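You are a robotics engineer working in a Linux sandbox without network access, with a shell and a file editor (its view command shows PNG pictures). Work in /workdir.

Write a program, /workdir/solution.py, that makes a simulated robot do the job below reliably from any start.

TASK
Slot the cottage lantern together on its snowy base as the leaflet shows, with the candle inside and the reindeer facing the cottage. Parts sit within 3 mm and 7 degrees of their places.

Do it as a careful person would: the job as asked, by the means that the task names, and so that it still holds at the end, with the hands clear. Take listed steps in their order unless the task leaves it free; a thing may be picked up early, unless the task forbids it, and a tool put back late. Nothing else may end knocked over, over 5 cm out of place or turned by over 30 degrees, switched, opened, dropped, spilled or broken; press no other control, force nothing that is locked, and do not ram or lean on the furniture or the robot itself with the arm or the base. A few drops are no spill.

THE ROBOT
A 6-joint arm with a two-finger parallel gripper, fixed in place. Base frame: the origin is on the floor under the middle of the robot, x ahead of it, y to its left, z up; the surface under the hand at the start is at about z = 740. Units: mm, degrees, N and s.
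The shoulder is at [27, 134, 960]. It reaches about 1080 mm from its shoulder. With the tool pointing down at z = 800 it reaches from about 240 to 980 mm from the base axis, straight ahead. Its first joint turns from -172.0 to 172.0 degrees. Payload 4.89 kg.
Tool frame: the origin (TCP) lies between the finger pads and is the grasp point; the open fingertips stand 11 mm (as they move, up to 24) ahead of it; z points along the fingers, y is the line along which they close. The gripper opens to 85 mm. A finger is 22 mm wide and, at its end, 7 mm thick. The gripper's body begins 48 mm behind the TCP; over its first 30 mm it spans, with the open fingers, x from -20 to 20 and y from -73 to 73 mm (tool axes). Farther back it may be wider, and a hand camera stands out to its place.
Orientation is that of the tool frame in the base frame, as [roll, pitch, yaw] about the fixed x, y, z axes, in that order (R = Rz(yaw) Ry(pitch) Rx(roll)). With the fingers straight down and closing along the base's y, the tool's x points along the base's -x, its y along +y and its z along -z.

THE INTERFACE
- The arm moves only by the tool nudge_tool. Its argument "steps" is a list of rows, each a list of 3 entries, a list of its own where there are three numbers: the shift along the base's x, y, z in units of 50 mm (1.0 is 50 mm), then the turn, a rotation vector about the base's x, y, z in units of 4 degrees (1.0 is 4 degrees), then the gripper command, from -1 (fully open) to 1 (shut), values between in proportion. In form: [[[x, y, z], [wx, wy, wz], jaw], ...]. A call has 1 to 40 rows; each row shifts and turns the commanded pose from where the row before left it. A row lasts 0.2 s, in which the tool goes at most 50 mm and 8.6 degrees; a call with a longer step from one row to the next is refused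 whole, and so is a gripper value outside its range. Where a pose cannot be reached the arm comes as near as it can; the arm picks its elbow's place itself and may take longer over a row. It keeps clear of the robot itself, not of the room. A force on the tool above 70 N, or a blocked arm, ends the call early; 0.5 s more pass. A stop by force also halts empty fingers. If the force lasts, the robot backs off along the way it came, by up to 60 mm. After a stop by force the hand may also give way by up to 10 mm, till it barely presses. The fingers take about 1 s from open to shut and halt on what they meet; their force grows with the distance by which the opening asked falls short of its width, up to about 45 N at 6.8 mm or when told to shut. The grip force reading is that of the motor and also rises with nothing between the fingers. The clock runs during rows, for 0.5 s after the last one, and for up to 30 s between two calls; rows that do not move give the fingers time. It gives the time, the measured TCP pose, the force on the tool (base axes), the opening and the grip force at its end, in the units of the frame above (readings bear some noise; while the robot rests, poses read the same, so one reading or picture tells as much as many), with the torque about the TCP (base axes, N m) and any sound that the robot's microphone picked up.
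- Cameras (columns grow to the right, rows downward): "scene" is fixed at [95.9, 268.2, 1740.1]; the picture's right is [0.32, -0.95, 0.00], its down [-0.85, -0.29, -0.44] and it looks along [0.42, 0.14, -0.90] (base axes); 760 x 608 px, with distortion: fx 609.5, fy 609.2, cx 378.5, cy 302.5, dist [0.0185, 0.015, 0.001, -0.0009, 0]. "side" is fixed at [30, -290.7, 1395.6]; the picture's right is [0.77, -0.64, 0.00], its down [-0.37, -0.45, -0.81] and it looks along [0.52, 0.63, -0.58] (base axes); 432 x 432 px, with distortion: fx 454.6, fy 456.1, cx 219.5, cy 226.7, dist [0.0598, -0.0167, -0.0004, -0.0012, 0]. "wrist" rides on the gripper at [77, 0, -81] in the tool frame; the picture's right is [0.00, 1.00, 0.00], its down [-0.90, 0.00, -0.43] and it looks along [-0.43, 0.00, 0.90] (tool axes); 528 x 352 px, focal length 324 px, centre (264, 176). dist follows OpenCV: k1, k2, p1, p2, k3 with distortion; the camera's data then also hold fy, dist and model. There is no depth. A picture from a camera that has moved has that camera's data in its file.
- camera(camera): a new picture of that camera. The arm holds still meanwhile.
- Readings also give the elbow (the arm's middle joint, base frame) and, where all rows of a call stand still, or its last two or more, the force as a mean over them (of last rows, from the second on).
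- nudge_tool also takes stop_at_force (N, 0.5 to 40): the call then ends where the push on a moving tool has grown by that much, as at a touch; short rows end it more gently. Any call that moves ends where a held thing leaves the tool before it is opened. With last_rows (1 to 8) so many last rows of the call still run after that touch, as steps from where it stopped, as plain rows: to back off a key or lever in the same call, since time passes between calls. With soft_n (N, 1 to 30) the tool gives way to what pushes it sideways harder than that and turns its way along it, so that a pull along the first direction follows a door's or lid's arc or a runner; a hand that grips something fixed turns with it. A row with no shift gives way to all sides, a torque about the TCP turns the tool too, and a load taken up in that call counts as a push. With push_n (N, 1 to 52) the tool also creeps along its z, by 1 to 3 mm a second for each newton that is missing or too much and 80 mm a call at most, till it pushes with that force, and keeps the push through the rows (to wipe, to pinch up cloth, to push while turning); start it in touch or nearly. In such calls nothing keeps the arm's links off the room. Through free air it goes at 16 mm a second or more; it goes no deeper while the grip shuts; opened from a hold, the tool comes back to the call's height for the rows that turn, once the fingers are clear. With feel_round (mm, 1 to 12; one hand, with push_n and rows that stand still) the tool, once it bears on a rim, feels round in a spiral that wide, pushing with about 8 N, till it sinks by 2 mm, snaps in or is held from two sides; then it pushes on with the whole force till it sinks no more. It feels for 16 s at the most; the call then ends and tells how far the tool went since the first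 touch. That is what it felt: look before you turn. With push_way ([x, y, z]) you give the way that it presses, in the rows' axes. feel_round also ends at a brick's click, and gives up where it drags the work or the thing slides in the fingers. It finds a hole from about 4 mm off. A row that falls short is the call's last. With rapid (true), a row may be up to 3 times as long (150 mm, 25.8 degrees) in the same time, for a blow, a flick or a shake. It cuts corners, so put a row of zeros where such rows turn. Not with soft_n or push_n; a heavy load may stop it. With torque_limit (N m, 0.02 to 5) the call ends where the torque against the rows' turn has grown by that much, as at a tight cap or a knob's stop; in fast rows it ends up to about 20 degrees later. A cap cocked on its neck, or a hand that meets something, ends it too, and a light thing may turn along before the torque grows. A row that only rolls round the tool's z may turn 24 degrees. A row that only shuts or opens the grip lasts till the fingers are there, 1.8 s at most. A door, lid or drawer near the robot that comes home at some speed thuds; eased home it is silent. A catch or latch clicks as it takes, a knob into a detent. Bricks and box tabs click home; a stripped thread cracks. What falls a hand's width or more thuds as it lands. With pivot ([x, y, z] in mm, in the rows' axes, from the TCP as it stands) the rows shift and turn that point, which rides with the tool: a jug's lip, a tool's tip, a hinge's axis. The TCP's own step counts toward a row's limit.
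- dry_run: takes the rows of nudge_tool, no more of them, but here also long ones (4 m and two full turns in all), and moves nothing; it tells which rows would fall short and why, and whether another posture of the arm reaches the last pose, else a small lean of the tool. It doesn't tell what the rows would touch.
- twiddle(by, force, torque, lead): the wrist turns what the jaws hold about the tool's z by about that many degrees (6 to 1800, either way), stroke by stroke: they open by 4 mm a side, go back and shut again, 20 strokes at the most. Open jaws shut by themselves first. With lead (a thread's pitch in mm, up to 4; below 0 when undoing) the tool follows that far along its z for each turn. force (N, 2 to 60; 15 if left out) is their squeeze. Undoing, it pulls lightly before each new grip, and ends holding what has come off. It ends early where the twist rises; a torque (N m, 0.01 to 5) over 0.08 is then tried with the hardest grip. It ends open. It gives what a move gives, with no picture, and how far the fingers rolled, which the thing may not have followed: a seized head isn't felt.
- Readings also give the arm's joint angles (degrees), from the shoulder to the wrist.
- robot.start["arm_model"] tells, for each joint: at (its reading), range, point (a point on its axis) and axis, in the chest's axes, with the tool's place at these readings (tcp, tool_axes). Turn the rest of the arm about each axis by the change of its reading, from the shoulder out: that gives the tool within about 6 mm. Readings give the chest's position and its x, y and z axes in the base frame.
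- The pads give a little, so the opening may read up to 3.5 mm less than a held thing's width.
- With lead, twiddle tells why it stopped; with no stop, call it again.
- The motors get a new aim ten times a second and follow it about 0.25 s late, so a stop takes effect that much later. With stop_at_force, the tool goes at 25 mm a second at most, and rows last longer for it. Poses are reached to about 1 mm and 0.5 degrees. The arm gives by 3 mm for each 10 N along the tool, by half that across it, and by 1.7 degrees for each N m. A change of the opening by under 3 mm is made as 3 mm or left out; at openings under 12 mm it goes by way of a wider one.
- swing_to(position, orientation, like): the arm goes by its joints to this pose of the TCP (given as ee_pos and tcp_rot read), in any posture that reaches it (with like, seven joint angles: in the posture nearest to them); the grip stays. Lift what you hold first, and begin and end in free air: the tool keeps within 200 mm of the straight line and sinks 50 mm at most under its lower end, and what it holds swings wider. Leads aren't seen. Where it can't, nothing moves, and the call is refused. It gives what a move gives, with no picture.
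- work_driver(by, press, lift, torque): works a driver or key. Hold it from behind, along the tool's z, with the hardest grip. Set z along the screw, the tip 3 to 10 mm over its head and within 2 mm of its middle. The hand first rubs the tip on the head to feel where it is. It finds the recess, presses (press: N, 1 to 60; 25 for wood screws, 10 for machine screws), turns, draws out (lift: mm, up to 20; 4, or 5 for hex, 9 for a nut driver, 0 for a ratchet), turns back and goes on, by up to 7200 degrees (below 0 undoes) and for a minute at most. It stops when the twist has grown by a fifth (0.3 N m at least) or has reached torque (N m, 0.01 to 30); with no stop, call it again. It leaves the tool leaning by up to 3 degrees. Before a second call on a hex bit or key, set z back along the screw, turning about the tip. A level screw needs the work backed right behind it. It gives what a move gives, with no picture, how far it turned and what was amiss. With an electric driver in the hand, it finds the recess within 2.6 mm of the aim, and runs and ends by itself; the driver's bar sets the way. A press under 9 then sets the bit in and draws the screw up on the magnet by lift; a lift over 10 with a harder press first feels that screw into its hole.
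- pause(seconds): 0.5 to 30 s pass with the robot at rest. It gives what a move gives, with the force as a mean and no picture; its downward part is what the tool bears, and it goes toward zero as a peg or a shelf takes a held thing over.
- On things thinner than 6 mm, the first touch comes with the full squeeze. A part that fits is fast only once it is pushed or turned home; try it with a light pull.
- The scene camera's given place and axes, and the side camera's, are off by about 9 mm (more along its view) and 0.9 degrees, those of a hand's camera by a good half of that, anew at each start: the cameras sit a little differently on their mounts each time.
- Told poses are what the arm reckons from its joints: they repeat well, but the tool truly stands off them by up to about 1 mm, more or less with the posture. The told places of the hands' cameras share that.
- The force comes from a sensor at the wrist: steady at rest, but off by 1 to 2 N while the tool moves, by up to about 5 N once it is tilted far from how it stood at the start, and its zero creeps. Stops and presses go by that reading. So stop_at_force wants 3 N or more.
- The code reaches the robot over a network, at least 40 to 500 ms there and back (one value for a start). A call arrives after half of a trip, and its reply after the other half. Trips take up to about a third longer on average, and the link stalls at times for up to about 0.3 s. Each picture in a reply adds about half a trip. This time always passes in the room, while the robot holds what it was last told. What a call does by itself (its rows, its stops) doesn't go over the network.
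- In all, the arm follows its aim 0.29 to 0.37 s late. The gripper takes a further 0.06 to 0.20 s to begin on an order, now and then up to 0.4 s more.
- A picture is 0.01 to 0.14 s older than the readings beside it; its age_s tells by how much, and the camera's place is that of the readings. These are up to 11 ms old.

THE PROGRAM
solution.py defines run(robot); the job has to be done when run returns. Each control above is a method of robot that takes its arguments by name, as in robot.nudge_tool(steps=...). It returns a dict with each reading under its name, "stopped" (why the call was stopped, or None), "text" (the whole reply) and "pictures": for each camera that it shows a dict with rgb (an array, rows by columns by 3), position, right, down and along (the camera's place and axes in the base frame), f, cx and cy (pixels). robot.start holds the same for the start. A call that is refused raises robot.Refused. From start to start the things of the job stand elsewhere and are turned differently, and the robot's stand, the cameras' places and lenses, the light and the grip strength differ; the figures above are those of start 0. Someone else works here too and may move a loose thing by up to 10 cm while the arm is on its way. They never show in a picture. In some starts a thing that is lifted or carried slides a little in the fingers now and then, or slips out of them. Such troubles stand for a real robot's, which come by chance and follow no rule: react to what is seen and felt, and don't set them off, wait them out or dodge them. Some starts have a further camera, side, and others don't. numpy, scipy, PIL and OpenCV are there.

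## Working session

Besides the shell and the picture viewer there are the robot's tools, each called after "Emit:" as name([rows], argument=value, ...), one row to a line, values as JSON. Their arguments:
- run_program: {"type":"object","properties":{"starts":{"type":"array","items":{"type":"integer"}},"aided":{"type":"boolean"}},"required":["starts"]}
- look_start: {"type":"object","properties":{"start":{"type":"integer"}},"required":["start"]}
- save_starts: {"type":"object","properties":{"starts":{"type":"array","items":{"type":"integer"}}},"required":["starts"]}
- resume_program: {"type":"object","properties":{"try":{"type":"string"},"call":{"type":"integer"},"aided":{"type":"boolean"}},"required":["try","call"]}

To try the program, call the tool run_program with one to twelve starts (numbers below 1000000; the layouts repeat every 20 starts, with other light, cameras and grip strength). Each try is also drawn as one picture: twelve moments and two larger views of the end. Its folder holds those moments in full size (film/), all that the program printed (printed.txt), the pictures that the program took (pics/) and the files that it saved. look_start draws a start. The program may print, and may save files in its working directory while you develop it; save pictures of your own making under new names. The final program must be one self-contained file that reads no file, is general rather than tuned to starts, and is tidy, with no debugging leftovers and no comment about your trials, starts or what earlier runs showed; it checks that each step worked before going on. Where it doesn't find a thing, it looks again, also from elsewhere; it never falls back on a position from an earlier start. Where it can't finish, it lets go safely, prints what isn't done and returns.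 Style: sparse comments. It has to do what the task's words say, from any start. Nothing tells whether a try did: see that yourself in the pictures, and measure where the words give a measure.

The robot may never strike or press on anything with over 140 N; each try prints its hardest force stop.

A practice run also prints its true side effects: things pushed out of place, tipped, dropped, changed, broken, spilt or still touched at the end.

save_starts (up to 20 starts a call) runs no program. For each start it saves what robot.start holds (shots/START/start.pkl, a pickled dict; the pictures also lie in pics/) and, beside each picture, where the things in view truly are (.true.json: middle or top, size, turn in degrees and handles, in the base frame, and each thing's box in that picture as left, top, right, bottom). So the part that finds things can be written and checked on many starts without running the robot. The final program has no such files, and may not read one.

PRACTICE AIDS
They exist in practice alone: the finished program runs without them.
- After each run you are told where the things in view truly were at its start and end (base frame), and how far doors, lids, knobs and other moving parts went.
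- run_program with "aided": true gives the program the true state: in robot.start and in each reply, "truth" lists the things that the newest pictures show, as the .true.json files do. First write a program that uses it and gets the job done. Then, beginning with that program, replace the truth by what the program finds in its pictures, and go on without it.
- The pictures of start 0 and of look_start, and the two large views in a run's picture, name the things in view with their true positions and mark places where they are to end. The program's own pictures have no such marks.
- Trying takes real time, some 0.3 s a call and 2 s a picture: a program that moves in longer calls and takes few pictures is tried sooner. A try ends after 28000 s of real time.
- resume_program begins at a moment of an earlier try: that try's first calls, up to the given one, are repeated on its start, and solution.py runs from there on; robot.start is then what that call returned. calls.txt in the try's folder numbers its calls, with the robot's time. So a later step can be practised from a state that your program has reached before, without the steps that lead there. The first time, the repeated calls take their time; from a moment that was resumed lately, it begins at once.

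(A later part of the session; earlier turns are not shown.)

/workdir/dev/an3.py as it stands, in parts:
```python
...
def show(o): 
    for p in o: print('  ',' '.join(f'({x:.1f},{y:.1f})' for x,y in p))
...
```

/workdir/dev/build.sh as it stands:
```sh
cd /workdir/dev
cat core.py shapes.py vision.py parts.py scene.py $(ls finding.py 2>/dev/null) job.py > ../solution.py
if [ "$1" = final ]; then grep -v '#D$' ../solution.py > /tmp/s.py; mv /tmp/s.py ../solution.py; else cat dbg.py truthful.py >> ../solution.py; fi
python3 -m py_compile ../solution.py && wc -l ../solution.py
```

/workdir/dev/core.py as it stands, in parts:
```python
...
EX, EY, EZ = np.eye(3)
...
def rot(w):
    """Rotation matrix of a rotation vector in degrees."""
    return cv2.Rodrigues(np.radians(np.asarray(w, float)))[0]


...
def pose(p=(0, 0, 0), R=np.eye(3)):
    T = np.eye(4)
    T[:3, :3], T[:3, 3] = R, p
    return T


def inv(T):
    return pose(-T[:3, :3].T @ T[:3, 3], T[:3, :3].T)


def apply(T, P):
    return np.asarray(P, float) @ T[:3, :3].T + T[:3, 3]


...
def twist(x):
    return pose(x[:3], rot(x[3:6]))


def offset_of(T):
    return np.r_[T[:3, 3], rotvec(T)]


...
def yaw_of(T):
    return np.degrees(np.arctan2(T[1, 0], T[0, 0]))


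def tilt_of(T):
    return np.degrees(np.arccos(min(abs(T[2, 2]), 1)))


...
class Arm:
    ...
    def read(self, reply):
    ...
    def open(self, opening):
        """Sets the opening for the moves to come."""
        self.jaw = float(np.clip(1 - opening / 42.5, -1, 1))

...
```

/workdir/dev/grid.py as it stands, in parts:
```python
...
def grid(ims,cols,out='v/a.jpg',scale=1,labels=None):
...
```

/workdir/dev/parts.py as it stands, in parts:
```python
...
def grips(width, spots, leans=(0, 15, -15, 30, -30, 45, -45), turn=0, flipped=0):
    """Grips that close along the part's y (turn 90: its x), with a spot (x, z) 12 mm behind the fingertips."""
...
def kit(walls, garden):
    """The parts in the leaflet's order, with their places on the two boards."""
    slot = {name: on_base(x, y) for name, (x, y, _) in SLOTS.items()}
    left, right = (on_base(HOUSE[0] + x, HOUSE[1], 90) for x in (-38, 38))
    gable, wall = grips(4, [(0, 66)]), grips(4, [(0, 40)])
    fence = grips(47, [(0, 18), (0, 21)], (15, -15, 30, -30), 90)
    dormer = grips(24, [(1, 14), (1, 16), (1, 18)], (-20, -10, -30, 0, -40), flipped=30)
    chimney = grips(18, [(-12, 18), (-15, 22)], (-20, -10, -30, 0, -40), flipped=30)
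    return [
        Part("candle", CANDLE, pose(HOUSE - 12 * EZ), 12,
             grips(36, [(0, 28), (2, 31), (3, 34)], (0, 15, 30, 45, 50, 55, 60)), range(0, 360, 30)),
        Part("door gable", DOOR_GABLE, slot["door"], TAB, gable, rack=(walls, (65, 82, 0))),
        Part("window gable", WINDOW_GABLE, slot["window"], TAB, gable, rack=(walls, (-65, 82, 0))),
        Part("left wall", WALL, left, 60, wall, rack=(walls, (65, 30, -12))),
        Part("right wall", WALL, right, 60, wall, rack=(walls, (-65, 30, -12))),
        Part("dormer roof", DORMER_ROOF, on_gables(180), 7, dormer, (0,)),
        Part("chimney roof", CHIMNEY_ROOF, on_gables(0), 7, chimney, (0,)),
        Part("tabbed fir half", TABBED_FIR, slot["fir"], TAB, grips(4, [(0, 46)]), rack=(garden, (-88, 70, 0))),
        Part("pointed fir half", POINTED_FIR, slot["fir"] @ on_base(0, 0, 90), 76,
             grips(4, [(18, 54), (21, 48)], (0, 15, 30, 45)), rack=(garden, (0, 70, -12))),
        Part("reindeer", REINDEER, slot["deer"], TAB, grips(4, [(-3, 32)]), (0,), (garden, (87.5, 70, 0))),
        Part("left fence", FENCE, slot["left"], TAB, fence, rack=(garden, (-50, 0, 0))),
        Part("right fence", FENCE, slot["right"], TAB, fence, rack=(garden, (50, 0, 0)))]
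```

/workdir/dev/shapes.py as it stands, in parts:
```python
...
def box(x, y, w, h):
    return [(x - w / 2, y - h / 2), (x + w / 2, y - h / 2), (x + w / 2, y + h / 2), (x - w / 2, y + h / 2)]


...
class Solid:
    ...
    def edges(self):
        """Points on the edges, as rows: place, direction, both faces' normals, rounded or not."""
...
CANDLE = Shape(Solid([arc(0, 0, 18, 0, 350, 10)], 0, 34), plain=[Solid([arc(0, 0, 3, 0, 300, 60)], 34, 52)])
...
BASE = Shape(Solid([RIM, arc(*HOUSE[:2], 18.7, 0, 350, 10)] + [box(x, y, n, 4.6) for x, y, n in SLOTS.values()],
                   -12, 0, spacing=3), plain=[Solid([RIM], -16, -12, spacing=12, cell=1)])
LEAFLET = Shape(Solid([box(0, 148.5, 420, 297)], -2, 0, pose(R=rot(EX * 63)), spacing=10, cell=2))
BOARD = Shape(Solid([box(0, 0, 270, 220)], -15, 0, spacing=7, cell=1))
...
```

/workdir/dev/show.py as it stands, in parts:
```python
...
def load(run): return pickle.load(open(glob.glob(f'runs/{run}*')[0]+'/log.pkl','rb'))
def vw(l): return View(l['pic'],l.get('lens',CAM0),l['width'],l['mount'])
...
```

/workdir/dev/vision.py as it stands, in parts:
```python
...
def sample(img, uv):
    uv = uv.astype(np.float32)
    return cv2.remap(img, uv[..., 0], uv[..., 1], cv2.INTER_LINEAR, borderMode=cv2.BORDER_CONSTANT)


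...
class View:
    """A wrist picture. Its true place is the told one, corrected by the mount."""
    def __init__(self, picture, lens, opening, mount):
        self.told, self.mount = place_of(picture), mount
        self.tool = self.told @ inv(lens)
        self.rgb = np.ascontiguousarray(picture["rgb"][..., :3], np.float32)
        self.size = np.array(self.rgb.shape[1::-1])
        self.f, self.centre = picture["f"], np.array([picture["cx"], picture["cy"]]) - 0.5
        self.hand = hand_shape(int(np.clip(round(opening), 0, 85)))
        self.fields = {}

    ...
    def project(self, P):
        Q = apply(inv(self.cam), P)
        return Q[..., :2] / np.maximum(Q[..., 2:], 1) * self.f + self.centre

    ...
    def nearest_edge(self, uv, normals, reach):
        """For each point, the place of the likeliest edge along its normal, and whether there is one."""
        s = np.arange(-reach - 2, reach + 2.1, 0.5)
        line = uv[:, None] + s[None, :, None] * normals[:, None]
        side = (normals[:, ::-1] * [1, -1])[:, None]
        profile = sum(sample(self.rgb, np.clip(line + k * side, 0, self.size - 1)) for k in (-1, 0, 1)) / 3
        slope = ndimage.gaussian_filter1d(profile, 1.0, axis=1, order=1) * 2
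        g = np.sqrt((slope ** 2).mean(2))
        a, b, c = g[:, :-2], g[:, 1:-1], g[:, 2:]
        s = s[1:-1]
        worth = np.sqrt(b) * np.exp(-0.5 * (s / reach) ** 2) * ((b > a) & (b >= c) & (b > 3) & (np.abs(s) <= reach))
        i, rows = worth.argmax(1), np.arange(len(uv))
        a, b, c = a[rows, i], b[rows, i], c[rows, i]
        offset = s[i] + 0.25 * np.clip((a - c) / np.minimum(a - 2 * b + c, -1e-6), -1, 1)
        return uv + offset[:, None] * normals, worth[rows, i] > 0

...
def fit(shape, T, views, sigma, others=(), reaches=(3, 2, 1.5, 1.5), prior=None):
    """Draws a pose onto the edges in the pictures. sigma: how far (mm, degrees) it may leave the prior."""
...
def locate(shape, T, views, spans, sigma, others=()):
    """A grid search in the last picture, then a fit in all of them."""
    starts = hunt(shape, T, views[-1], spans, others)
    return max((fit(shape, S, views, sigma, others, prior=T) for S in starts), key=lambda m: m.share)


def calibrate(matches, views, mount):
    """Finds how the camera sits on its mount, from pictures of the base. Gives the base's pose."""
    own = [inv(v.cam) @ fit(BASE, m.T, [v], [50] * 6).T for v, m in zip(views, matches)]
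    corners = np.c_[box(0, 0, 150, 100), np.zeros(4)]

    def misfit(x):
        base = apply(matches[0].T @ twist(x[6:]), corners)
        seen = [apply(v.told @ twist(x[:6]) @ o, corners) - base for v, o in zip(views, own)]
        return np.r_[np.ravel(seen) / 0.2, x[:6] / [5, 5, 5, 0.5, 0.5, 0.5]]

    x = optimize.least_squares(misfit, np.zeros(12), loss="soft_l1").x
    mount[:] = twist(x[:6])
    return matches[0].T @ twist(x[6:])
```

```bash
cd /workdir; cat dev/job.py dev/dbg.py dev/truthful.py
```

```text
# ---------------------------------------------------------------- the job

class Trouble(Exception):
    pass


def looking(at, distance, azimuth, elevation):
    h, el = heading(azimuth), np.radians(elevation)
    z, x = np.cos(el) * h - np.sin(el) * EZ, np.cross(EZ, h)
    return pose(at - distance * z, np.array([x, np.cross(z, x), z]).T)


def bearing(p):
    return np.degrees(np.arctan2(p[1], p[0]))


class Job:
    def __init__(self, robot):
        self.robot, self.arm = robot, Arm(robot)
        self.scene = Scene(self.arm.kin)
        self.mount = np.eye(4)
        self.lens = inv(self.arm.T) @ place_of(robot.start["pictures"]["wrist"])
        self.pictures = 1
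        self.load = self.held = self.grip = None

    # -- moving and looking

    def look(self, tag=""):
        reply = self.robot.camera(camera="wrist")
        picture = reply["pictures"]["wrist"]
        self.pictures += 1
        self.lens = self.lens @ twist(offset_of(inv(self.arm.T @ self.lens) @ place_of(picture)) / self.pictures)
        view = View(picture, self.lens, self.arm.width, self.mount)
        record(self, tag, reply, view)  #D
        return view

    def raised(self, tool, height):
        """The pose lifted till the hand and its load are so high over the table, and drawn into reach."""
        P = hand_shape(40).points
        if self.load:
            P = np.vstack([P, apply(self.held, self.load.shape.points)])
        tool = shifted(tool, EZ * max(0, self.scene.table + height - apply(tool, P)[:, 2].min()))
        while np.hypot(*tool[:2, 3]) > 600 and self.arm.kin.ease(tool) < -4:
            tool = shifted(tool, -15 * heading(bearing(tool[:3, 3])))
        return tool

    def go(self, goal, height=125):
        """Up, across and down."""
        hand = hand_shape(85)
        for extra in (0, 70, 160):
            legs = [self.raised(T, height + extra) for T in (self.arm.aim, goal)]
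            if min(self.scene.room(hand, T, self.load) for T in self.arm.path(legs[0], legs[1:], 50, 25)) > 12:
                break
        if not self.arm.reach(*legs, goal):
            raise Trouble("the arm was stopped on its way: %s" % self.arm.stopped)

    def watch(self, at, distance, wishes, tag=""):
        """A picture from the first of these (azimuth, elevation) that is free, or None."""
        for azimuth, elevation in wishes:
            tool = looking(at, distance, azimuth, elevation) @ inv(self.lens)
            if self.arm.kin.ease(tool) > 0 and self.scene.room(hand_shape(85), tool, self.load) > 20:
                self.go(tool)
                return self.look(tag)

    def watch_part(self, part, skip=0):
        """A picture of a plate's face, or of anything else from above."""
        out = bearing(part.centre)
        wishes = [(out + d, el) for el in (65, 55, 45) for d in (0, 45, -45)]
        if part.rack and abs(part.T[2, 1]) < 0.7:
            face = yaw_of(part.T) + 90
            sides = sorted((face + d for d in (0, 180, 30, -30, 150, -150)),
                           key=lambda a: abs(wrap(a - out)) / 3 + 90 * abs(np.sin(np.radians(a - face))))
            wishes = [(a, el) for a in sides for el in (45, 55)] + wishes
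        self.arm.open(85)
        return self.watch(part.centre, 230, wishes[skip:] + wishes[:skip], part.name)

    # -- finding

    def calibrate(self):
        base, views, matches = self.scene.base, [], []
        for turn, el in ((0, 52), (-90, 64), (-45, 90), (45, 90), (90, 64)):
            out = bearing(base.centre)
            view = self.watch(base.T[:3, 3], 230, [(out + turn, el), (out + turn, el - 12), (out + turn / 2, el - 12)], "base")
            match = view and locate(BASE, base.T, [view], (10, 10, 10, 0, 0, 3), [20] * 6)
            say("cal", match and round(match.share, 2))  #D
            if match and match.share > 0.6:
                views.append(view)
                matches.append(match)
        base.T = calibrate(matches, views, self.mount)
        self.scene.table = base.T[2, 3] - 16
        say("mount", offset_of(self.mount), "base", offset_of(base.T))  #D

    def track_base(self, view, span):
        scene = self.scene
        match = locate(BASE, scene.base.T, [view], (span, span, 0, 0, 0, span / 2), (5, 5, 0.3, 0.05, 0.05, 3), scene.around(scene.base))
        say("  base", round(match.share, 2), match.count, offset_of(inv(scene.base.T) @ match.T))  #D
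        if match.share > 0.55 and match.count > 40:
            scene.shift_base(match.T)
            return True
        return False

    def slack(self, part):
        if part.rack:
            return (5, 5, 0.3, 1, 0.3, 5)
        return (5, 5, 0.5, 0.5, 0.5, 0.1) if part.shape is CANDLE and tilt_of(part.T) < 45 else (5, 5, 5, 6, 6, 6)

    def sight(self, part):
        view = self.watch_part(part)
        spans = (8, 8, 0, 0, 0, 4) if part.rack else (8, 8, 8, 0, 0, 0) if part.shape is CANDLE else (8, 8, 4, 10, 10, 0)
        match = locate(part.shape, part.T, [view], spans, self.slack(part), self.scene.around(part))
        say("  sight", round(match.share, 2), match.count, offset_of(inv(part.T) @ match.T))  #D
        part.T = match.T
        return view

    # -- handling

    def pick(self, part, view):
        arm, scene = self.arm, self.scene
        plan = scene.plan(part, [scene.base.T @ part.place @ S for S in part.turns])
        if plan is None:
            raise Trouble("no grip")
        part.T, grip, place = plan
        tool = part.T @ grip.G
        lift = apply(part.T, part.shape.points)[:, 2].max() + 8 - apply(tool, hand_shape(grip.width).points)[:, 2].min()
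        arm.open(grip.width + OPEN)
        self.go(shifted(tool, lift * EZ))
        near = self.look("above " + part.name)
        match = fit(part.shape, part.T, [view, near], self.slack(part), scene.around(part))
        say("  near", round(match.share, 2), match.count, offset_of(inv(part.T) @ match.T), "tilts", round(tilt_of(tool)), round(tilt_of(place @ grip.G)))  #D
        part.T = match.T
        tool = part.T @ grip.G
        if not arm.move(shifted(tool, (lift - 5) * EZ), tool, step=5, rest=1, stop_at_force=8):
            raise Trouble("touched on the way down")
        width = arm.grip(0)
        say("  grip", width, "force", arm.force, "err", offset_of(inv(tool) @ arm.T))  #D
        if abs(width - grip.width + 1) > 3:
            raise Trouble("missed")
        self.held = twist(offset_of(inv(arm.T) @ part.T @ grip.G) * [1, 0, 1, 0, 1, 0]) @ inv(grip.G)
        self.load, self.grip = part, grip
        self.look("gripped " + part.name)  #D
        ok = arm.move(shifted(arm.aim, 16 * EZ), shifted(arm.aim, 70 * EZ), step=8)
        say("  lift", ok, arm.stopped, arm.width, arm.force)  #D
        if not ok or arm.width < grip.width - 3:
            raise Trouble("slipped at lift")
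        return inv(scene.base.T) @ place

    def track_load(self, view, search=True):
        part = self.load
        prior = view.tool @ self.held
        part.T = prior
        shut = np.abs(self.grip.G[:3, 1]) > 0.5
        others = self.scene.around(part)
        if self.grip.width < 10:
            down = -prior[2, :3]
            starts = [prior @ pose(down * d) for d in np.arange(-1, 14, 1.0)]
            best = max((fit(part.shape, T, [view], (0.3, 0.3, 0.5, 0.3, 0.2, 0.3), others, (2, 1.5)) for T in starts), key=lambda m: m.share)
            say("  load", round(best.share, 2), best.count, offset_of(inv(prior) @ best.T))  #D
            if np.linalg.norm(offset_of(inv(prior) @ best.T)[:3]) > 2.5:
                part.T = best.T
        else:
            sigma = np.r_[np.where(shut, 0.4, 6), np.where(shut, 8, 0.5)]
            spans = np.r_[np.where(shut, 0, 8), np.where(shut, 8, 0)] * search
            match = locate(part.shape, prior, [view], spans, sigma, others)
            say("  load", round(match.share, 2), match.count, offset_of(inv(prior) @ match.T))  #D
            if part.shape is not CANDLE or np.linalg.norm(offset_of(inv(prior) @ match.T)) > 3:
                part.T = match.T
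        self.held = inv(view.tool) @ part.T

    def aim_at(self, T):
        return T @ inv(self.held)

    def put(self, part, place):
        arm, scene = self.arm, self.scene
        high = pose((-15, 0, 70)) if part.is_roof else pose((0, 0, part.depth + 6))
        self.go(self.raised(self.aim_at(scene.base.T @ place @ high), 115))
        view = self.look("high " + part.name)
        self.track_load(view)
        self.track_base(view, 6)
        if not (self.seat_roof(part, place, view) if part.is_roof else self.seat(part, place)):
            raise Trouble("did not go in")
        arm.grip(self.grip.width + OPEN)
        self.load, part.T, part.placed = None, scene.base.T @ place, True
        arm.move(shifted(arm.aim, 50 * EZ), step=10)

    def seat(self, part, place):
        arm, scene = self.arm, self.scene

        def tool(height, aside=(0, 0)):
            return self.aim_at(scene.base.T @ place @ pose((*aside, height)))

        arm.reach(tool(part.depth + 8), step=20)
        view = self.look("low " + part.name)
        self.track_load(view)
        self.track_base(view, 2)
        for aside in ((0, 0), (0, 0.8), (0, -0.8), (1.5, 0), (-1.5, 0), (0, 1.6), (0, -1.6)):
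            arm.reach(tool(part.depth + 4, aside), step=10)
            e0 = offset_of(inv(scene.base.T @ place) @ arm.T @ self.held)  #D
            if part.depth < 20 or arm.move(tool(8, aside), step=2.5, stop_at_force=4):
                arm.move(tool(-3, aside), step=1, stop_at_force=5)
            left = offset_of(inv(scene.base.T @ place) @ arm.T @ self.held)
            say("  seat", aside, e0, "->", left, "F", arm.force, (arm.stopped or "")[:20])  #D
            if left[2] < 7.5:
                return True
            self.look("blocked " + part.name)  #D
            arm.move(shifted(arm.aim, EZ * (part.depth + 4 - left[2])), step=5)
        return False

    def seat_roof(self, part, place, view):
        """The slots leave half a millimetre along the ridge, so the roof is steered by the gables' tabs."""
        arm, scene = self.arm, self.scene
        gables = [p for p in scene.parts if "gable" in p.name]
        slots = np.array([-16, 0, -4])
        for bias in (0, 0.3, -0.3, 0, 0.6, -0.6):
            seat, shifts = scene.base.T @ place, []
            for gable in gables:
                match = fit(gable.shape, gable.T, [view], (0.4, 0.4, 0.2, 1.5, 0.2, 1), scene.around(gable))
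                gable.T = match.T
                tab = max(apply(gable.T, [(23.6, 0, 82.9), (-23.6, 0, 82.9)]), key=lambda p: p @ seat[:3, 0])
                shifts.append(apply(inv(seat), tab) - [-16, 0, 3])
                say("  tab", round(match.share, 2), match.count, np.round(shifts[-1], 2).tolist())  #D
            seat = seat @ pose(np.mean(shifts, axis=0) * [1, 1, 0])
            pair = Shape(*(s.moved(inv(seat) @ g.T) for g in gables for s in g.shape.solids))
            others = [(p.shape, p.T) for p in scene.parts if p.placed and p not in gables]
            hover = shifted(seat @ pose((-0.8, bias, 7)), 5 * EZ)
            arm.reach(self.aim_at(seat @ pose((-3, 0, 25))), self.aim_at(hover), step=15)
            roll = 0
            for k in range(8):
                view = self.look("low " + part.name)
                self.track_load(view, False)
                seen = fit(pair, seat, [view], (0.3, 1, 0.3, 0.05, 0.05, 0.05), others + [(part.shape, part.T)])
                miss = apply(inv(seen.T) @ part.T, slots) - apply(inv(seat) @ hover, slots)
                say("  miss", round(seen.share, 2), seen.count, np.round(offset_of(inv(seat) @ seen.T)[:3], 2).tolist(), np.round(miss, 2).tolist(), roll)  #D
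                if abs(miss[1]) < 0.17 and abs(miss[0]) < 1 or k == 7:
                    break
                lever = apply(inv(self.held), [0, 0, 0])[2] + 4
                turn = -np.degrees(miss[1] / lever)
                if abs(miss[0]) < 1 and abs(roll + turn) < 1.3:
                    roll += turn
                    arm.move(pose(arm.aim[:3, 3], rot(seat[:3, 0] * turn) @ arm.aim[:3, :3]), rest=1)
                else:
                    shift = -seat[:3, :3] @ (miss - [0, np.radians(roll) * lever, 0])
                    arm.move(pose(arm.aim[:3, 3] + shift, rot(-seat[:3, 0] * roll) @ arm.aim[:3, :3]), rest=1)
                    roll = 0
            entered = shifted(arm.aim, -7.5 * EZ)
            arm.move(entered, shifted(entered, -7 * seat[:3, 2]), step=0.8, stop_at_force=4)
            left = offset_of(inv(seat) @ arm.T @ self.held)
            say("  seat", bias, left, "F", arm.force, (arm.stopped or "")[:20])  #D
            if left[2] < 3:
                return True
            arm.move(shifted(arm.aim, 5 * EZ), step=2)
            arm.reach(self.aim_at(seat @ pose((-5, 0, 50))), step=15)
            view = self.look("high " + part.name)
            self.track_load(view)
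            self.track_base(view, 2)
        return False

    def check(self, part):
        view = self.watch_part(part)
        self.track_base(view, 3)
        match = locate(part.shape, part.T, [view], (2, 2, 4, 0, 0, 0), (3, 3, 3, 4, 4, 0.1 if part.shape is CANDLE else 4), self.scene.around(part))
        say("  check", round(match.share, 2), match.count, offset_of(inv(part.T) @ match.T))  #D

    def build(self):
        truth = survey_truth(self)  #D
        from_truth(self.scene, truth)  #D
        self.calibrate()
        from_truth(self.scene, truth)  #D
        for part in self.scene.parts:
            say(part.name)  #D
            place = self.pick(part, self.sight(part))
            self.put(part, place)
            self.check(part)


def run(robot):
    job = Job(robot)
    try:
        job.build()
    except Trouble as trouble:
        print("Not done:", trouble)
        job.arm.read(robot.pause(seconds=1))  #D
        job.look("trouble")  #D
        LOG[-1]["truth2"] = robot.camera(camera="scene").get("truth")  #D
    finally:  #D
        finish(job)  #D
import pickle, time
np.set_printoptions(precision=1, suppress=True, linewidth=200)
LOG = []
CAM0 = pose([77,0,-81.3],np.array([[0,1,0],[-0.9022,0,-0.4314],[-0.4314,0,0.9022]]).T)
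def say(*a): print(*a, flush=True)
def record(job, tag, reply, view):
    pic = dict(reply['pictures']['wrist'])
    LOG.append(dict(tag=tag, pic=pic, T=view.tool.copy(), lens=job.lens.copy(), armT=job.arm.T.copy(), width=job.arm.width, truth=reply.get('truth'), mount=job.mount.copy(), table=job.scene.table,
                    things={t.name: None if t.T is None else t.T.copy() for t in job.scene.things}, held=job.held if job.load else None,
                    load=job.load.name if job.load else None, G=job.grip.G if job.load else None, clock=job.arm.reply['clock']))
    print('#%d %s' % (len(LOG) - 1, tag), end=' ')
def finish(job):
    pickle.dump(LOG, open('log.pkl', 'wb'))
    print('\n' + '. ' * 0 + 'placed', sum(p.placed for p in job.scene.parts))
def survey_truth(job):
    truth = {t['name']: t for t in job.robot.start['truth']}
    job.arm.move(pose([job.arm.T[0, 3], job.arm.T[1, 3], 1070], job.arm.T[:3, :3]))
    for az in (52, 31, 10, -11):
        job.watch(heading(az) * 760 + [0, 0, 750], 460, [(az, 66), (az, 58)], 'survey')
        truth.update({t['name']: t for t in LOG[-1]['truth']})
    if len(truth) < 14:
        job.watch(heading(20) * 800 + [0, 0, 850], 460, [(20, 40)], 'survey')
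        truth.update({t['name']: t for t in LOG[-1]['truth']})
    return list(truth.values())
def from_truth(scene, truth):
    by={}
    for t in truth: by.setdefault(t['name'],[]).append(t)
    def flat(t,z,dy=0): return pose([*t['centre'][:2],z],rot(EZ*t['yaw']))
    z=scene.table
    if scene.base.T is None: scene.base.T=flat(by['snowy base'][0],z+16)
    if 'cottage lantern leaflet' in by: scene.leaflet.T=flat(by['cottage lantern leaflet'][0],z)@pose([0,-96,0])
    for b in scene.boards: b.T=flat(by[b.name][0],z+15)
    for p in scene.parts:
        if p.placed: continue
        if p.rack: p.T=p.rack[0].T@pose(p.rack[1])
        elif p.name=='candle':
            t=by['battery candle'][0]
            if t['tilt']<45: p.T=pose([*t['centre'][:2],t['foot_top_z'][0]+z-740])
            else:
                R=rot(EZ*t['yaw'])@rot(EX*-90); p.T=pose(np.array([*t['centre'][:2],z+18])-26*R[:,2],R)
        else:
            t=by[p.name][0]; h=t['size'][2]
            p.T=pose([*t['centre'][:2],t['centre'][2]-h/2+4+z-740],rot(EZ*(t['yaw']+(180 if 'dormer' in p.name else 0))))
```

View /workdir/start0/pics/000_scene.png

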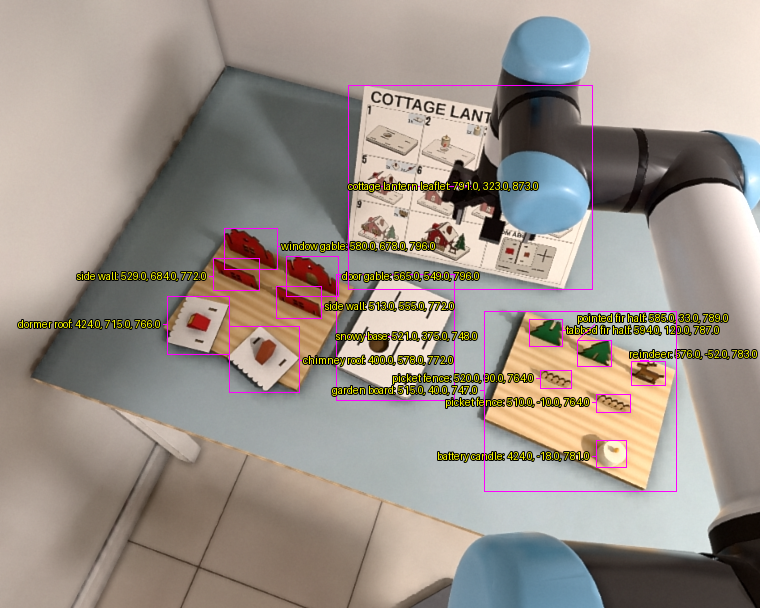

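```bash
cd /workdir; cat dev/show.py dev/env.py dev/slides.py dev/resume.py dev/grid.py; ls runs/011_start5 runs/011_start5/film | head -40; cat shots/0/pics/*scene*.true.json | head -c 3000
```

```text
exec(open('/workdir/dev/env.py').read())
SH={t.name:t.shape for t in Scene(None).things}
def load(run): return pickle.load(open(glob.glob(f'runs/{run}*')[0]+'/log.pkl','rb'))
def vw(l): return View(l['pic'],l.get('lens',CAM0),l['width'],l['mount'])
def items(l,names=None):
    d=dict(l['things'])
    if l['load']: d[l['load']]=l['T']@l['held']
    return [(SH[n],T) for n,T in d.items() if T is not None and (names is None or n in names)]
def raw(l,scale=1,gamma=0.7): return cv2.resize((255*(l['pic']['rgb'][::-1,::-1,:3]/255)**gamma).astype(np.uint8),None,fx=scale,fy=scale,interpolation=cv2.INTER_CUBIC)
if __name__=='__main__' and len(sys.argv)>2 and sys.argv[0].endswith('show.py'):
    L=load(sys.argv[1]); idx=eval(sys.argv[2]); mode=sys.argv[3] if len(sys.argv)>3 else 'raw'
    cols=2 if len(idx)<=6 else 3; sc=1.5 if cols==2 else 1
    grid([raw(L[i],sc) if mode=='raw' else cv2.resize(draw(vw(L[i]),items(L[i])),None,fx=sc/2,fy=sc/2,interpolation=cv2.INTER_AREA) for i in idx],cols,labels=[f"{i} {L[i]['tag']}" for i in idx])
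import os,sys,glob,time,json
sys.path.insert(0,'/workdir/dev')
from grid import grid
for _f in ['core','shapes','vision','parts','scene','finding','job','dbg','truthful']:
    if os.path.exists(f'/workdir/dev/{_f}.py'): exec(compile(open(f'/workdir/dev/{_f}.py').read(),_f+'.py','exec'))
def draw(view,items,others=(),scale=2,crop=None,colors=None,gamma=0.7):
    im=cv2.resize((255*(view.rgb/255)**gamma).astype(np.uint8),None,fx=scale,fy=scale,interpolation=cv2.INTER_CUBIC); allp=[]
    for k,(sh,T) in enumerate(items):
        P,n=view.edges(sh,T,list(others)+[it for it in items if it[1] is not T])
        if not len(P): continue
        uv=view.project(apply(T,P)); q,ok=view.nearest_edge(uv,n,1.5); good=ok&(np.linalg.norm(q-uv,axis=1)<0.9); allp.append(uv)
        for p,g in zip((uv+.5)*scale-.5,good): cv2.circle(im,(int(round(p[0])),int(round(p[1]))),1 if scale>2 else 0 if scale<2 else 1,(0,255,0) if g else (0,80,255),-1)
    if crop and allp:
        c=((np.vstack(allp).min(0)+np.vstack(allp).max(0))/2*scale).astype(int); w,h=crop
        x=int(np.clip(c[0]-w//2,0,im.shape[1]-w)); y=int(np.clip(c[1]-h//2,0,im.shape[0]-h)); im=im[y:y+h,x:x+w]
    return np.ascontiguousarray(im[::-1,::-1])
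exec(open('/workdir/dev/show.py').read())
for d in sorted(glob.glob(f'runs/{sys.argv[1]}*')):
    L=pickle.load(open(d+'/log.pkl','rb')); ref={}; out=[]
    for i,l in enumerate(L):
        n=l['load']
        if not n or not l['truth']: continue
        if l['tag'].startswith('gripped'): ref[n]=l['held']
        if n not in ref: continue
        T=l['T']@ref[n]; c=apply(T,SH[n].middle); key=n.split()[-1] if 'roof' not in n and 'gable' not in n and 'fir' not in n else n
        tr=sorted([t for t in l['truth'] if key in t['name']],key=lambda t:np.linalg.norm(t['centre']-c))
        if not tr: continue
        e=tr[0]['centre']-c
        if np.linalg.norm(e)>2 and (not out or out[-1][0]!=n or np.linalg.norm(out[-1][2]-e)>1.5): out.append((n,i,e,T[:3,:3].T@e,tr[0]['tilt'],round(tilt_of(T))))
    print(d); [print('  ',*o) for o in out]
import sys,pickle,glob,base64,subprocess
# usage: resume.py RUN PIC SCRIPT  -> solution.py that restores the job as it was at that picture
run,i,script=sys.argv[1],int(sys.argv[2]),sys.argv[3]
d=glob.glob(f'/workdir/runs/{run}*')[0]
l=dict(pickle.load(open(d+'/log.pkl','rb'))[i]); l.pop('pic'); l.pop('truth')
cams=[x.split()[0] for x in open(d+'/calls.txt') if 'camera' in x]
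subprocess.run(['bash','/workdir/dev/build.sh'])
with open('/workdir/solution.py','a') as f:
    f.write(f'\nimport base64\nSTATE=pickle.loads(base64.b64decode({base64.b64encode(pickle.dumps(l))!r}))\n')
    f.write('''
def restore(robot):
    st=dict(pickle.loads(base64.b64decode(START0))); st.update({k:v for k,v in robot.start.items() if v is not None and k!='pictures'})
    class R:
        start=st
        def __getattr__(self,n): return getattr(robot,n)
    job=Job(R()); job.mount[:]=STATE['mount']; job.scene.table=STATE['table']; job.lens=STATE.get('lens',CAM0); job.pictures=30
    for t in job.scene.things: t.T=STATE['things'][t.name]
    for p in job.scene.parts:
        p.placed=np.linalg.norm(p.T[:3,3]-(job.scene.base.T@p.place)[:3,3])<4
        if p.name==STATE['load']:
            job.load=p; job.held=STATE['held']; job.grip=[g for g in p.holds if np.allclose(g.G,STATE['G'])][0]; p.placed=False
    job.arm.open(0 if job.load else STATE['width'])
    return job
''')
    s0=pickle.load(open('/workdir/shots/0/start.pkl','rb')); s0['pictures']={'wrist':{k:v for k,v in s0['pictures']['wrist'].items() if k!='rgb'}}
    f.write(f'START0={base64.b64encode(pickle.dumps(s0))!r}\n')
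    f.write(open(script).read())
print('resume at call',int(cams[i])-1,d)
import pickle,sys,numpy as np,cv2
def grid(ims,cols,out='v/a.jpg',scale=1,labels=None):
    ims=[cv2.resize(np.ascontiguousarray(i),None,fx=scale,fy=scale,interpolation=cv2.INTER_CUBIC if scale>1 else cv2.INTER_AREA) for i in ims]
    H=max(i.shape[0] for i in ims);W=max(i.shape[1] for i in ims)
    rows=(len(ims)+cols-1)//cols
    g=np.zeros((rows*H,cols*W,3),np.uint8)
    for k,i in enumerate(ims):
        if labels is not None: cv2.putText(i,str(labels[k]),(3,14),0,0.5,(255,255,0),1)
        g[k//cols*H:k//cols*H+i.shape[0],k%cols*W:k%cols*W+i.shape[1]]=i
    cv2.imwrite(out,g[:,:,::-1],[1,92])
if __name__=='__main__':
    L=pickle.load(open(sys.argv[1]+'/log.pkl','rb'))
    idx=eval(sys.argv[2])
    grid([L[i]['pic']['rgb'][::-1,::-1] for i in idx],3,labels=[f"{i} {L[i]['tag']}" for i in idx])
runs/011_start5:
calls.txt
film
film.png
log.pkl
pics
printed.txt
solution.py

runs/011_start5/film:
00_0s.png
01_23s.png
02_51s.png
03_81s.png
04_109s.png
05_136s.png
06_173s.png
07_218s.png
08_279s.png
09_347s.png
10_433s.png
11_518s.png
{"time_s": 0.0, "things": [{"name": "snowy base", "centre": [521.0, 375.0, 748.0], "size": [204.0, 144.0, 16.0], "yaw": -8.0, "tilt": 0, "foot_top_z": [740.0, 756.0], "box": [336, 274, 454, 400]}, {"name": "battery candle", "centre": [424.0, -18.0, 781.0], "size": [36.0, 36.0, 52.0], "yaw": -146.0, "tilt": 0, "foot_top_z": [755.0, 807.0], "box": [596, 440, 626, 467]}, {"name": "door gable", "centre": [565.0, 549.0, 796.0], "size": [100.0, 4.0, 105.0], "yaw": -97.0, "tilt": 0, "foot_top_z": [744.0, 849.0], "box": [286, 256, 338, 296]}, {"name": "window gable", "centre": [580.0, 678.0, 796.0], "size": [100.0, 4.0, 105.0], "yaw": -97.0, "tilt": 0, "foot_top_z": [744.0, 849.0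], "box": [224, 228, 277, 269]}, {"name": "side wall", "centre": [529.0, 684.0, 772.0], "size": [84.0, 4.0, 59.0], "yaw": -97.0, "tilt": 0, "foot_top_z": [743.0, 802.0], "box": [213, 258, 259, 290]}, {"name": "side wall", "centre": [513.0, 555.0, 772.0], "size": [84.0, 4.0, 59.0], "yaw": -97.0, "tilt": 0, "foot_top_z": [743.0, 802.0], "box": [276, 286, 321, 318]}, {"name": "dormer roof", "centre": [424.0, 715.0, 766.0], "size": [79.0, 96.0, 23.0], "yaw": -86.0, "tilt": 0, "foot_top_z": [755.0, 778.0], "box": [167, 296, 229, 354]}, {"name": "chimney roof", "centre": [400.0, 578.0, 772.0], "size": [79.0, 96.0, 35.0], "yaw": 158.0, "tilt": 0, "foot_top_z": [755.0, 790.0], "box": [229, 326, 299, 392]}, {"name": "tabbed fir half", "centre": [594.0, 120.0, 787.0], "size": [56.0, 4.0, 87.0], "yaw": -96.0, "tilt": 0, "foot_top_z": [744.0, 831.0], "box": [529, 319, 562, 346]}, {"name": "pointed fir half", "centre": [585.0, 33.0, 789.0], "size": [56.0, 4.0, 92.0], "yaw": -96.0, "tilt": 0, "foot_top_z": [743.0, 835.0], "box": [577, 340, 611, 366]}, {"name": "reindeer", "centre": [576.0, -52.0, 783.0], "size": [46.0, 4.0, 78.0], "yaw": -96.0, "tilt": 0, "foot_top_z": [744.0, 822.0], "box": [631, 361, 665, 385]}, {"name": "picket fence", "centre": [520.0, 90.0, 764.0], "size": [47.0, 4.0, 40.0], "yaw": -96.0, "tilt": 0, "foot_top_z": [744.0, 784.0], "box": [540, 370, 571, 388]}, {"name": "picket fence", "centre": [510.0, -10.0, 764.0], "size": [47.0, 4.0, 40.0], "yaw": -96.0, "tilt": 0, "foot_top_z": [744.0, 784.0], "box": [596, 394, 630, 412]}, {"name": "cottage lantern leaflet", "centre": [791.0, 323.0, 873.0], "size": [420.0, 193.0, 265.0], "yaw": -85.0, "tilt": 0, "foot_top_z": [740.0, 1005.0], "box": [348, 85, 592, 289]}, {"name": "garden board", "centre": [515.0, 40.0, 747.0],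 "size": [270.0, 220.0, 15.0], "yaw": -96.0, "tilt": 0, "foot_top_z": [740.0, 755.0], "box": [484, 311, 676, 491]}]}
```

```bash
cd /workdir; cat > dev/c1.py <<'EOF'
exec(open('/workdir/dev/show.py').read())
np.set_printoptions(precision=2)
ALL=BASE.edges.copy()
def cal(matches, views, mount, level):
    own = [inv(v.cam) @ fit(BASE, m.T, [v], [50] * 6).T for v, m in zip(views, matches)]
    corners = np.c_[box(0, 0, 150, 100), np.zeros(4)]
    T0=pose(matches[0].T[:3,3],rot(EZ*yaw_of(matches[0].T)))
    def misfit(x):
        base = apply(T0 @ twist(x[6:]), corners)
        seen = [apply(v.told @ twist(x[:6]) @ o, corners) - base for v, o in zip(views, own)]
        return np.r_[np.ravel(seen) / 0.2, x[:6] / [5, 5, 5, 0.5, 0.5, 0.5], x[9:11]/level]
    r = optimize.least_squares(misfit, np.zeros(12), loss="soft_l1"); x=r.x
    mount[:] = twist(x[:6])
    return T0 @ twist(x[6:]), np.sqrt(np.mean((r.fun[:-8]*.2)**2))
for run in ['011_start1','011_start4','011_start5','011_start6']:
    L=load(run); ls=[l for l in L if l['tag']=='base']
    tb=[t for t in ls[0]['truth'] if 'base' in t['name']][0]
    print(run,tb['centre'],tb['yaw'])
    for name,E,level in (('all',ALL,100),('top',ALL[ALL[:,2]>-0.1],100),('top lvl',ALL[ALL[:,2]>-0.1],0.02)):
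        BASE.edges=E; mount=np.eye(4)
        vs=[View(l['pic'],l['lens'],l['width'],mount) for l in ls]
        ms=[locate(BASE,l['things']['base'],[v],(10,10,10,0,0,3),[20]*6) for l,v in zip(ls,vs)]
        T,rms=cal(ms,vs,mount,level)
        print('  ',name,offset_of(mount),T[:3,3],round(yaw_of(T),2),'tilt',round(tilt_of(T),2),'rms',round(rms,2),[round(m.share,2) for m in ms])
EOF
python3 dev/c1.py
```

```text
011_start1 [539.0, 193.0, 748.0] -152.0
   all [ 2.67 -3.36 -2.96  0.32  0.38  0.43] [539.45 192.79 756.25] -152.04 tilt 0.17 rms 0.14 [np.float64(0.91), np.float64(0.91), np.float64(0.86), np.float64(0.84), np.float64(0.92)]
   top [ 2.54 -3.25 -2.89  0.35  0.4   0.39] [539.49 192.78 756.17] -152.0 tilt 0.12 rms 0.13 [np.float64(0.96), np.float64(0.98), np.float64(0.95), np.float64(0.96), np.float64(1.0)]
   top lvl [ 2.41 -3.1  -2.89  0.39  0.43  0.32] [539.49 192.78 756.18] -151.92 tilt 0.01 rms 0.14 [np.float64(0.96), np.float64(0.98), np.float64(0.95), np.float64(0.96), np.float64(1.0)]
011_start4 [435.0, 373.0, 748.0] -30.0
   all [ 0.62 -0.22  9.8   0.43  0.32 -0.34] [434.53 372.77 756.87] -30.14 tilt 0.05 rms 0.14 [np.float64(0.99), np.float64(0.94), np.float64(0.92), np.float64(0.94), np.float64(0.91)]
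   top [ 0.74 -0.2   9.83  0.44  0.29 -0.35] [434.53 372.8  756.83] -30.14 tilt 0.06 rms 0.13 [np.float64(1.0), np.float64(1.0), np.float64(1.0), np.float64(1.0), np.float64(1.0)]
   top lvl [ 0.7  -0.28  9.82  0.42  0.3  -0.39] [434.53 372.8  756.83] -30.1 tilt 0.0 rms 0.13 [np.float64(1.0), np.float64(1.0), np.float64(1.0), np.float64(1.0), np.float64(1.0)]
011_start5 [569.0, 296.0, 748.0] 12.0
   all [-8.87 -2.66  2.34 -0.81 -0.41 -0.23] [568.43 296.05 755.94] 11.79 tilt 0.09 rms 0.1 [np.float64(0.98), np.float64(0.93), np.float64(0.89), np.float64(0.9), np.float64(0.92)]
   top [-8.75 -2.75  2.41 -0.83 -0.44 -0.19] [568.42 296.05 755.89] 11.74 tilt 0.07 rms 0.1 [np.float64(1.0), np.float64(1.0), np.float64(1.0), np.float64(0.98), np.float64(1.0)]
   top lvl [-8.69 -2.71  2.41 -0.82 -0.46 -0.18] [568.42 296.05 755.88] 11.72 tilt 0.01 rms 0.1 [np.float64(1.0), np.float64(1.0), np.float64(1.0), np.float64(0.98), np.float64(1.0)]
011_start6 [629.0, 248.0, 748.0] 179.0
   all [-1.95 -1.75  9.67  0.01  0.56 -0.22] [629.89 249.02 756.51] -179.92 tilt 0.18 rms 0.53 [np.float64(0.78), np.float64(0.77), np.float64(0.79), np.float64(0.76), np.float64(0.79)]
   top [-1.72 -1.96 10.29 -0.02  0.48  0.34] [629.85 248.93 756.11] 179.53 tilt 0.17 rms 0.23 [np.float64(0.94), np.float64(0.88), np.float64(0.89), np.float64(0.87), np.float64(0.89)]
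   top lvl [-1.43 -2.09 10.29 -0.05  0.4   0.45] [629.85 248.93 756.07] 179.4 tilt 0.01 rms 0.25 [np.float64(0.94), np.float64(0.88), np.float64(0.89), np.float64(0.87), np.float64(0.89)]
```

```bash
cd /workdir; cat >> dev/c1.py <<'EOF'
print()
for run in ['011_start1','011_start4','011_start5','011_start6']:
  L=load(run); ls=[l for l in L if l['tag']=='base']
  for gam in (0.6,1,1.5,2.2):
    mount=np.eye(4)
    vs=[View(l['pic'],l['lens'],l['width'],mount) for l in ls]
    for v in vs: v.rgb=(255*(v.rgb/255)**gam).astype(np.float32)
    ms=[locate(BASE,l['things']['base'],[v],(10,10,10,0,0,3),[20]*6) for l,v in zip(ls,vs)]
    out=[]
    for v,m in zip(vs,ms):
        P,n=v.edges(BASE,m.T,[]); uv=v.project(apply(m.T,P)); q,ok=v.nearest_edge(uv,n,1.5); r=((q-uv)*n).sum(1)
        sg=np.sign((sample(v.rgb,(q+1.5*n)[None])-sample(v.rgb,(q-1.5*n)[None]))[0].mean(1))
        out.append((np.median((r*sg)[ok]),np.std(r[ok])))
    T,rms=cal(ms,vs,mount,0.02)
    print(run,gam,'toward bright',np.array(out).T.ravel(),'rms',round(rms,2),offset_of(mount),T[:3,3])
EOF
python3 dev/c1.py | tail -16
```

```text
011_start1 0.6 toward bright [-0.13 -0.19 -0.17 -0.17 -0.16  0.45  0.44  0.48  0.49  0.32] rms 0.18 [ 2.12 -3.11 -2.67  0.39  0.49  0.32] [539.52 192.85 756.07]
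011_start1 1 toward bright [-0.13 -0.17 -0.13 -0.14 -0.14  0.3   0.29  0.33  0.32  0.23] rms 0.14 [ 2.41 -3.1  -2.89  0.39  0.43  0.32] [539.49 192.78 756.18]
011_start1 1.5 toward bright [-0.11 -0.14 -0.12 -0.12 -0.11  0.19  0.18  0.19  0.19  0.17] rms 0.13 [ 2.61 -3.08 -3.07  0.39  0.39  0.35] [539.46 192.72 756.2 ]
011_start1 2.2 toward bright [-0.07 -0.07 -0.08 -0.08 -0.05  0.13  0.11  0.1   0.09  0.13] rms 0.13 [ 2.59 -3.1  -3.2   0.39  0.4   0.33] [539.44 192.69 756.17]
011_start4 0.6 toward bright [-0.1  -0.12 -0.18 -0.21 -0.12  0.2   0.26  0.27  0.28  0.26] rms 0.15 [ 0.57 -0.41  9.94  0.39  0.33 -0.44] [434.54 372.84 756.76]
011_start4 1 toward bright [-0.08 -0.12 -0.15 -0.16 -0.1   0.16  0.17  0.19  0.18  0.17] rms 0.13 [ 0.7  -0.28  9.82  0.42  0.3  -0.39] [434.53 372.8  756.83]
011_start4 1.5 toward bright [-0.07 -0.09 -0.11 -0.1  -0.08  0.13  0.12  0.13  0.13  0.12] rms 0.12 [ 0.74 -0.23  9.76  0.43  0.29 -0.39] [434.53 372.79 756.84]
011_start4 2.2 toward bright [-0.05 -0.06 -0.08 -0.07 -0.05  0.11  0.08  0.1   0.1   0.08] rms 0.12 [ 0.73 -0.22  9.73  0.43  0.29 -0.4 ] [434.53 372.78 756.82]
011_start5 0.6 toward bright [-0.12 -0.15 -0.17 -0.17 -0.12  0.38  0.37  0.39  0.41  0.33] rms 0.12 [-8.75 -2.7   2.51 -0.82 -0.44 -0.24] [568.43 296.08 755.88]
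011_start5 1 toward bright [-0.12 -0.13 -0.15 -0.14 -0.11  0.24  0.24  0.25  0.27  0.22] rms 0.1 [-8.69 -2.71  2.41 -0.82 -0.46 -0.18] [568.42 296.05 755.88]
011_start5 1.5 toward bright [-0.1  -0.1  -0.11 -0.11 -0.1   0.17  0.15  0.16  0.18  0.15] rms 0.09 [-8.65 -2.72  2.31 -0.82 -0.47 -0.15] [568.41 296.04 755.87]
011_start5 2.2 toward bright [-0.06 -0.06 -0.07 -0.07 -0.06  0.13  0.1   0.09  0.12  0.11] rms 0.08 [-8.65 -2.74  2.23 -0.82 -0.47 -0.16] [568.39 296.02 755.84]
011_start6 0.6 toward bright [-0.14 -0.12 -0.31 -0.28 -0.14  0.52  0.49  0.53  0.55  0.44] rms 0.29 [-1.98 -1.85 10.6   0.01  0.53  0.2 ] [629.86 248.98 755.89]
011_start6 1 toward bright [-0.13 -0.13 -0.23 -0.21 -0.16  0.34  0.43  0.38  0.39  0.44] rms 0.25 [-1.43 -2.09 10.29 -0.05  0.4   0.45] [629.85 248.93 756.07]
011_start6 1.5 toward bright [-0.1  -0.13 -0.17 -0.17 -0.12  0.21  0.25  0.24  0.23  0.31] rms 0.23 [-1.14 -2.2  10.03 -0.08  0.33  0.57] [629.83 248.9  756.2 ]
011_start6 2.2 toward bright [-0.07 -0.09 -0.09 -0.09 -0.07  0.11  0.12  0.11  0.11  0.21] rms 0.23 [-1.09 -2.24  9.8  -0.09  0.33  0.54] [629.79 248.89 756.26]
```

```bash
cd /workdir; python3 - <<'EOF'
import re
def sub(f,a,b):
    s=open(f).read(); assert s.count(a)==1,(f,a,s.count(a)); open(f,'w').write(s.replace(a,b))
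sub('dev/vision.py','''        self.size = np.array(self.rgb.shape[1::-1])
''','''        self.light = (self.rgb / 255) ** 2.2
        self.size = np.array(self.rgb.shape[1::-1])
''')
sub('dev/vision.py','''sum(sample(self.rgb, np.clip''','''sum(sample(self.light, np.clip''')
sub('dev/vision.py','''        s = s[1:-1]
        worth = np.sqrt(b) * np.exp(-0.5 * (s / reach) ** 2) * ((b > a) & (b >= c) & (b > 3) & (np.abs(s) <= reach))
''','''        s, contrast = s[1:-1], 116 * b / (profile[:, 1:-1].mean(2) + 0.002) ** 0.545
        worth = np.sqrt(contrast) * np.exp(-0.5 * (s / reach) ** 2) * ((b > a) & (b >= c) & (contrast > 3) & (np.abs(s) <= reach))
''')
sub('dev/vision.py','''np.minimum(a - 2 * b + c, -1e-6)''','''np.minimum(a - 2 * b + c, -1e-9)''')
sub('dev/vision.py','''    corners = np.c_[box(0, 0, 150, 100), np.zeros(4)]

    def misfit(x):
        base = apply(matches[0].T @ twist(x[6:]), corners)
''','''    corners = np.c_[box(0, 0, 150, 100), np.zeros(4)]
    level = pose(matches[0].T[:3, 3], rot(EZ * yaw_of(matches[0].T)))

    def base_at(x):
        return level @ pose(x[6:9], rot(EZ * x[9]))

    def misfit(x):
        base = apply(base_at(x), corners)
''')
sub('dev/vision.py','''np.zeros(12), loss="soft_l1").x
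    mount[:] = twist(x[:6])
    return matches[0].T @ twist(x[6:])''','''np.zeros(10), loss="soft_l1").x
    mount[:] = twist(x[:6])
    return base_at(x)''')
sub('dev/shapes.py','''LEAFLET = ''','''BASE.edges = BASE.edges[BASE.edges[:, 2] == 0]
LEAFLET = ''')
sub('dev/parts.py','gable, wall = grips(4, [(0, 66)]), grips(4, [(0, 40)])','gable, wall = grips(4, [(0, 48), (0, 58), (0, 68)]), grips(4, [(0, 35), (0, 42)])')
sub('dev/parts.py','grips(4, [(0, 46)])','grips(4, [(0, 30), (0, 46)])')
sub('dev/parts.py','[(18, 54), (21, 48)]','[(18, 30), (20, 40), (18, 54)]')
sub('dev/parts.py','[(-3, 32)]','[(-6, 22), (-3, 32)]')
EOF
cat > dev/c2.py <<'EOF'
exec(open('/workdir/dev/show.py').read())
ims=[]
for run in ['011_start1','011_start4','011_start5','011_start6']:
    L=load(run)
    for l in L:
        if l['tag'] in('candle','above candle'):
            v=vw(l); T=l['things']['candle']; c=v.project(apply(T,CANDLE.middle)).astype(int)
            x,y=np.clip(c-[60,70],0,v.size-[120,140]); ims.append(cv2.resize((255*(v.rgb[y:y+140,x:x+120]/255)**0.9).astype(np.uint8)[::-1,::-1],None,fx=3,fy=3,interpolation=cv2.INTER_CUBIC))
grid(ims,4)
EOF
python3 dev/c2.py
```

```text
(no output)
```

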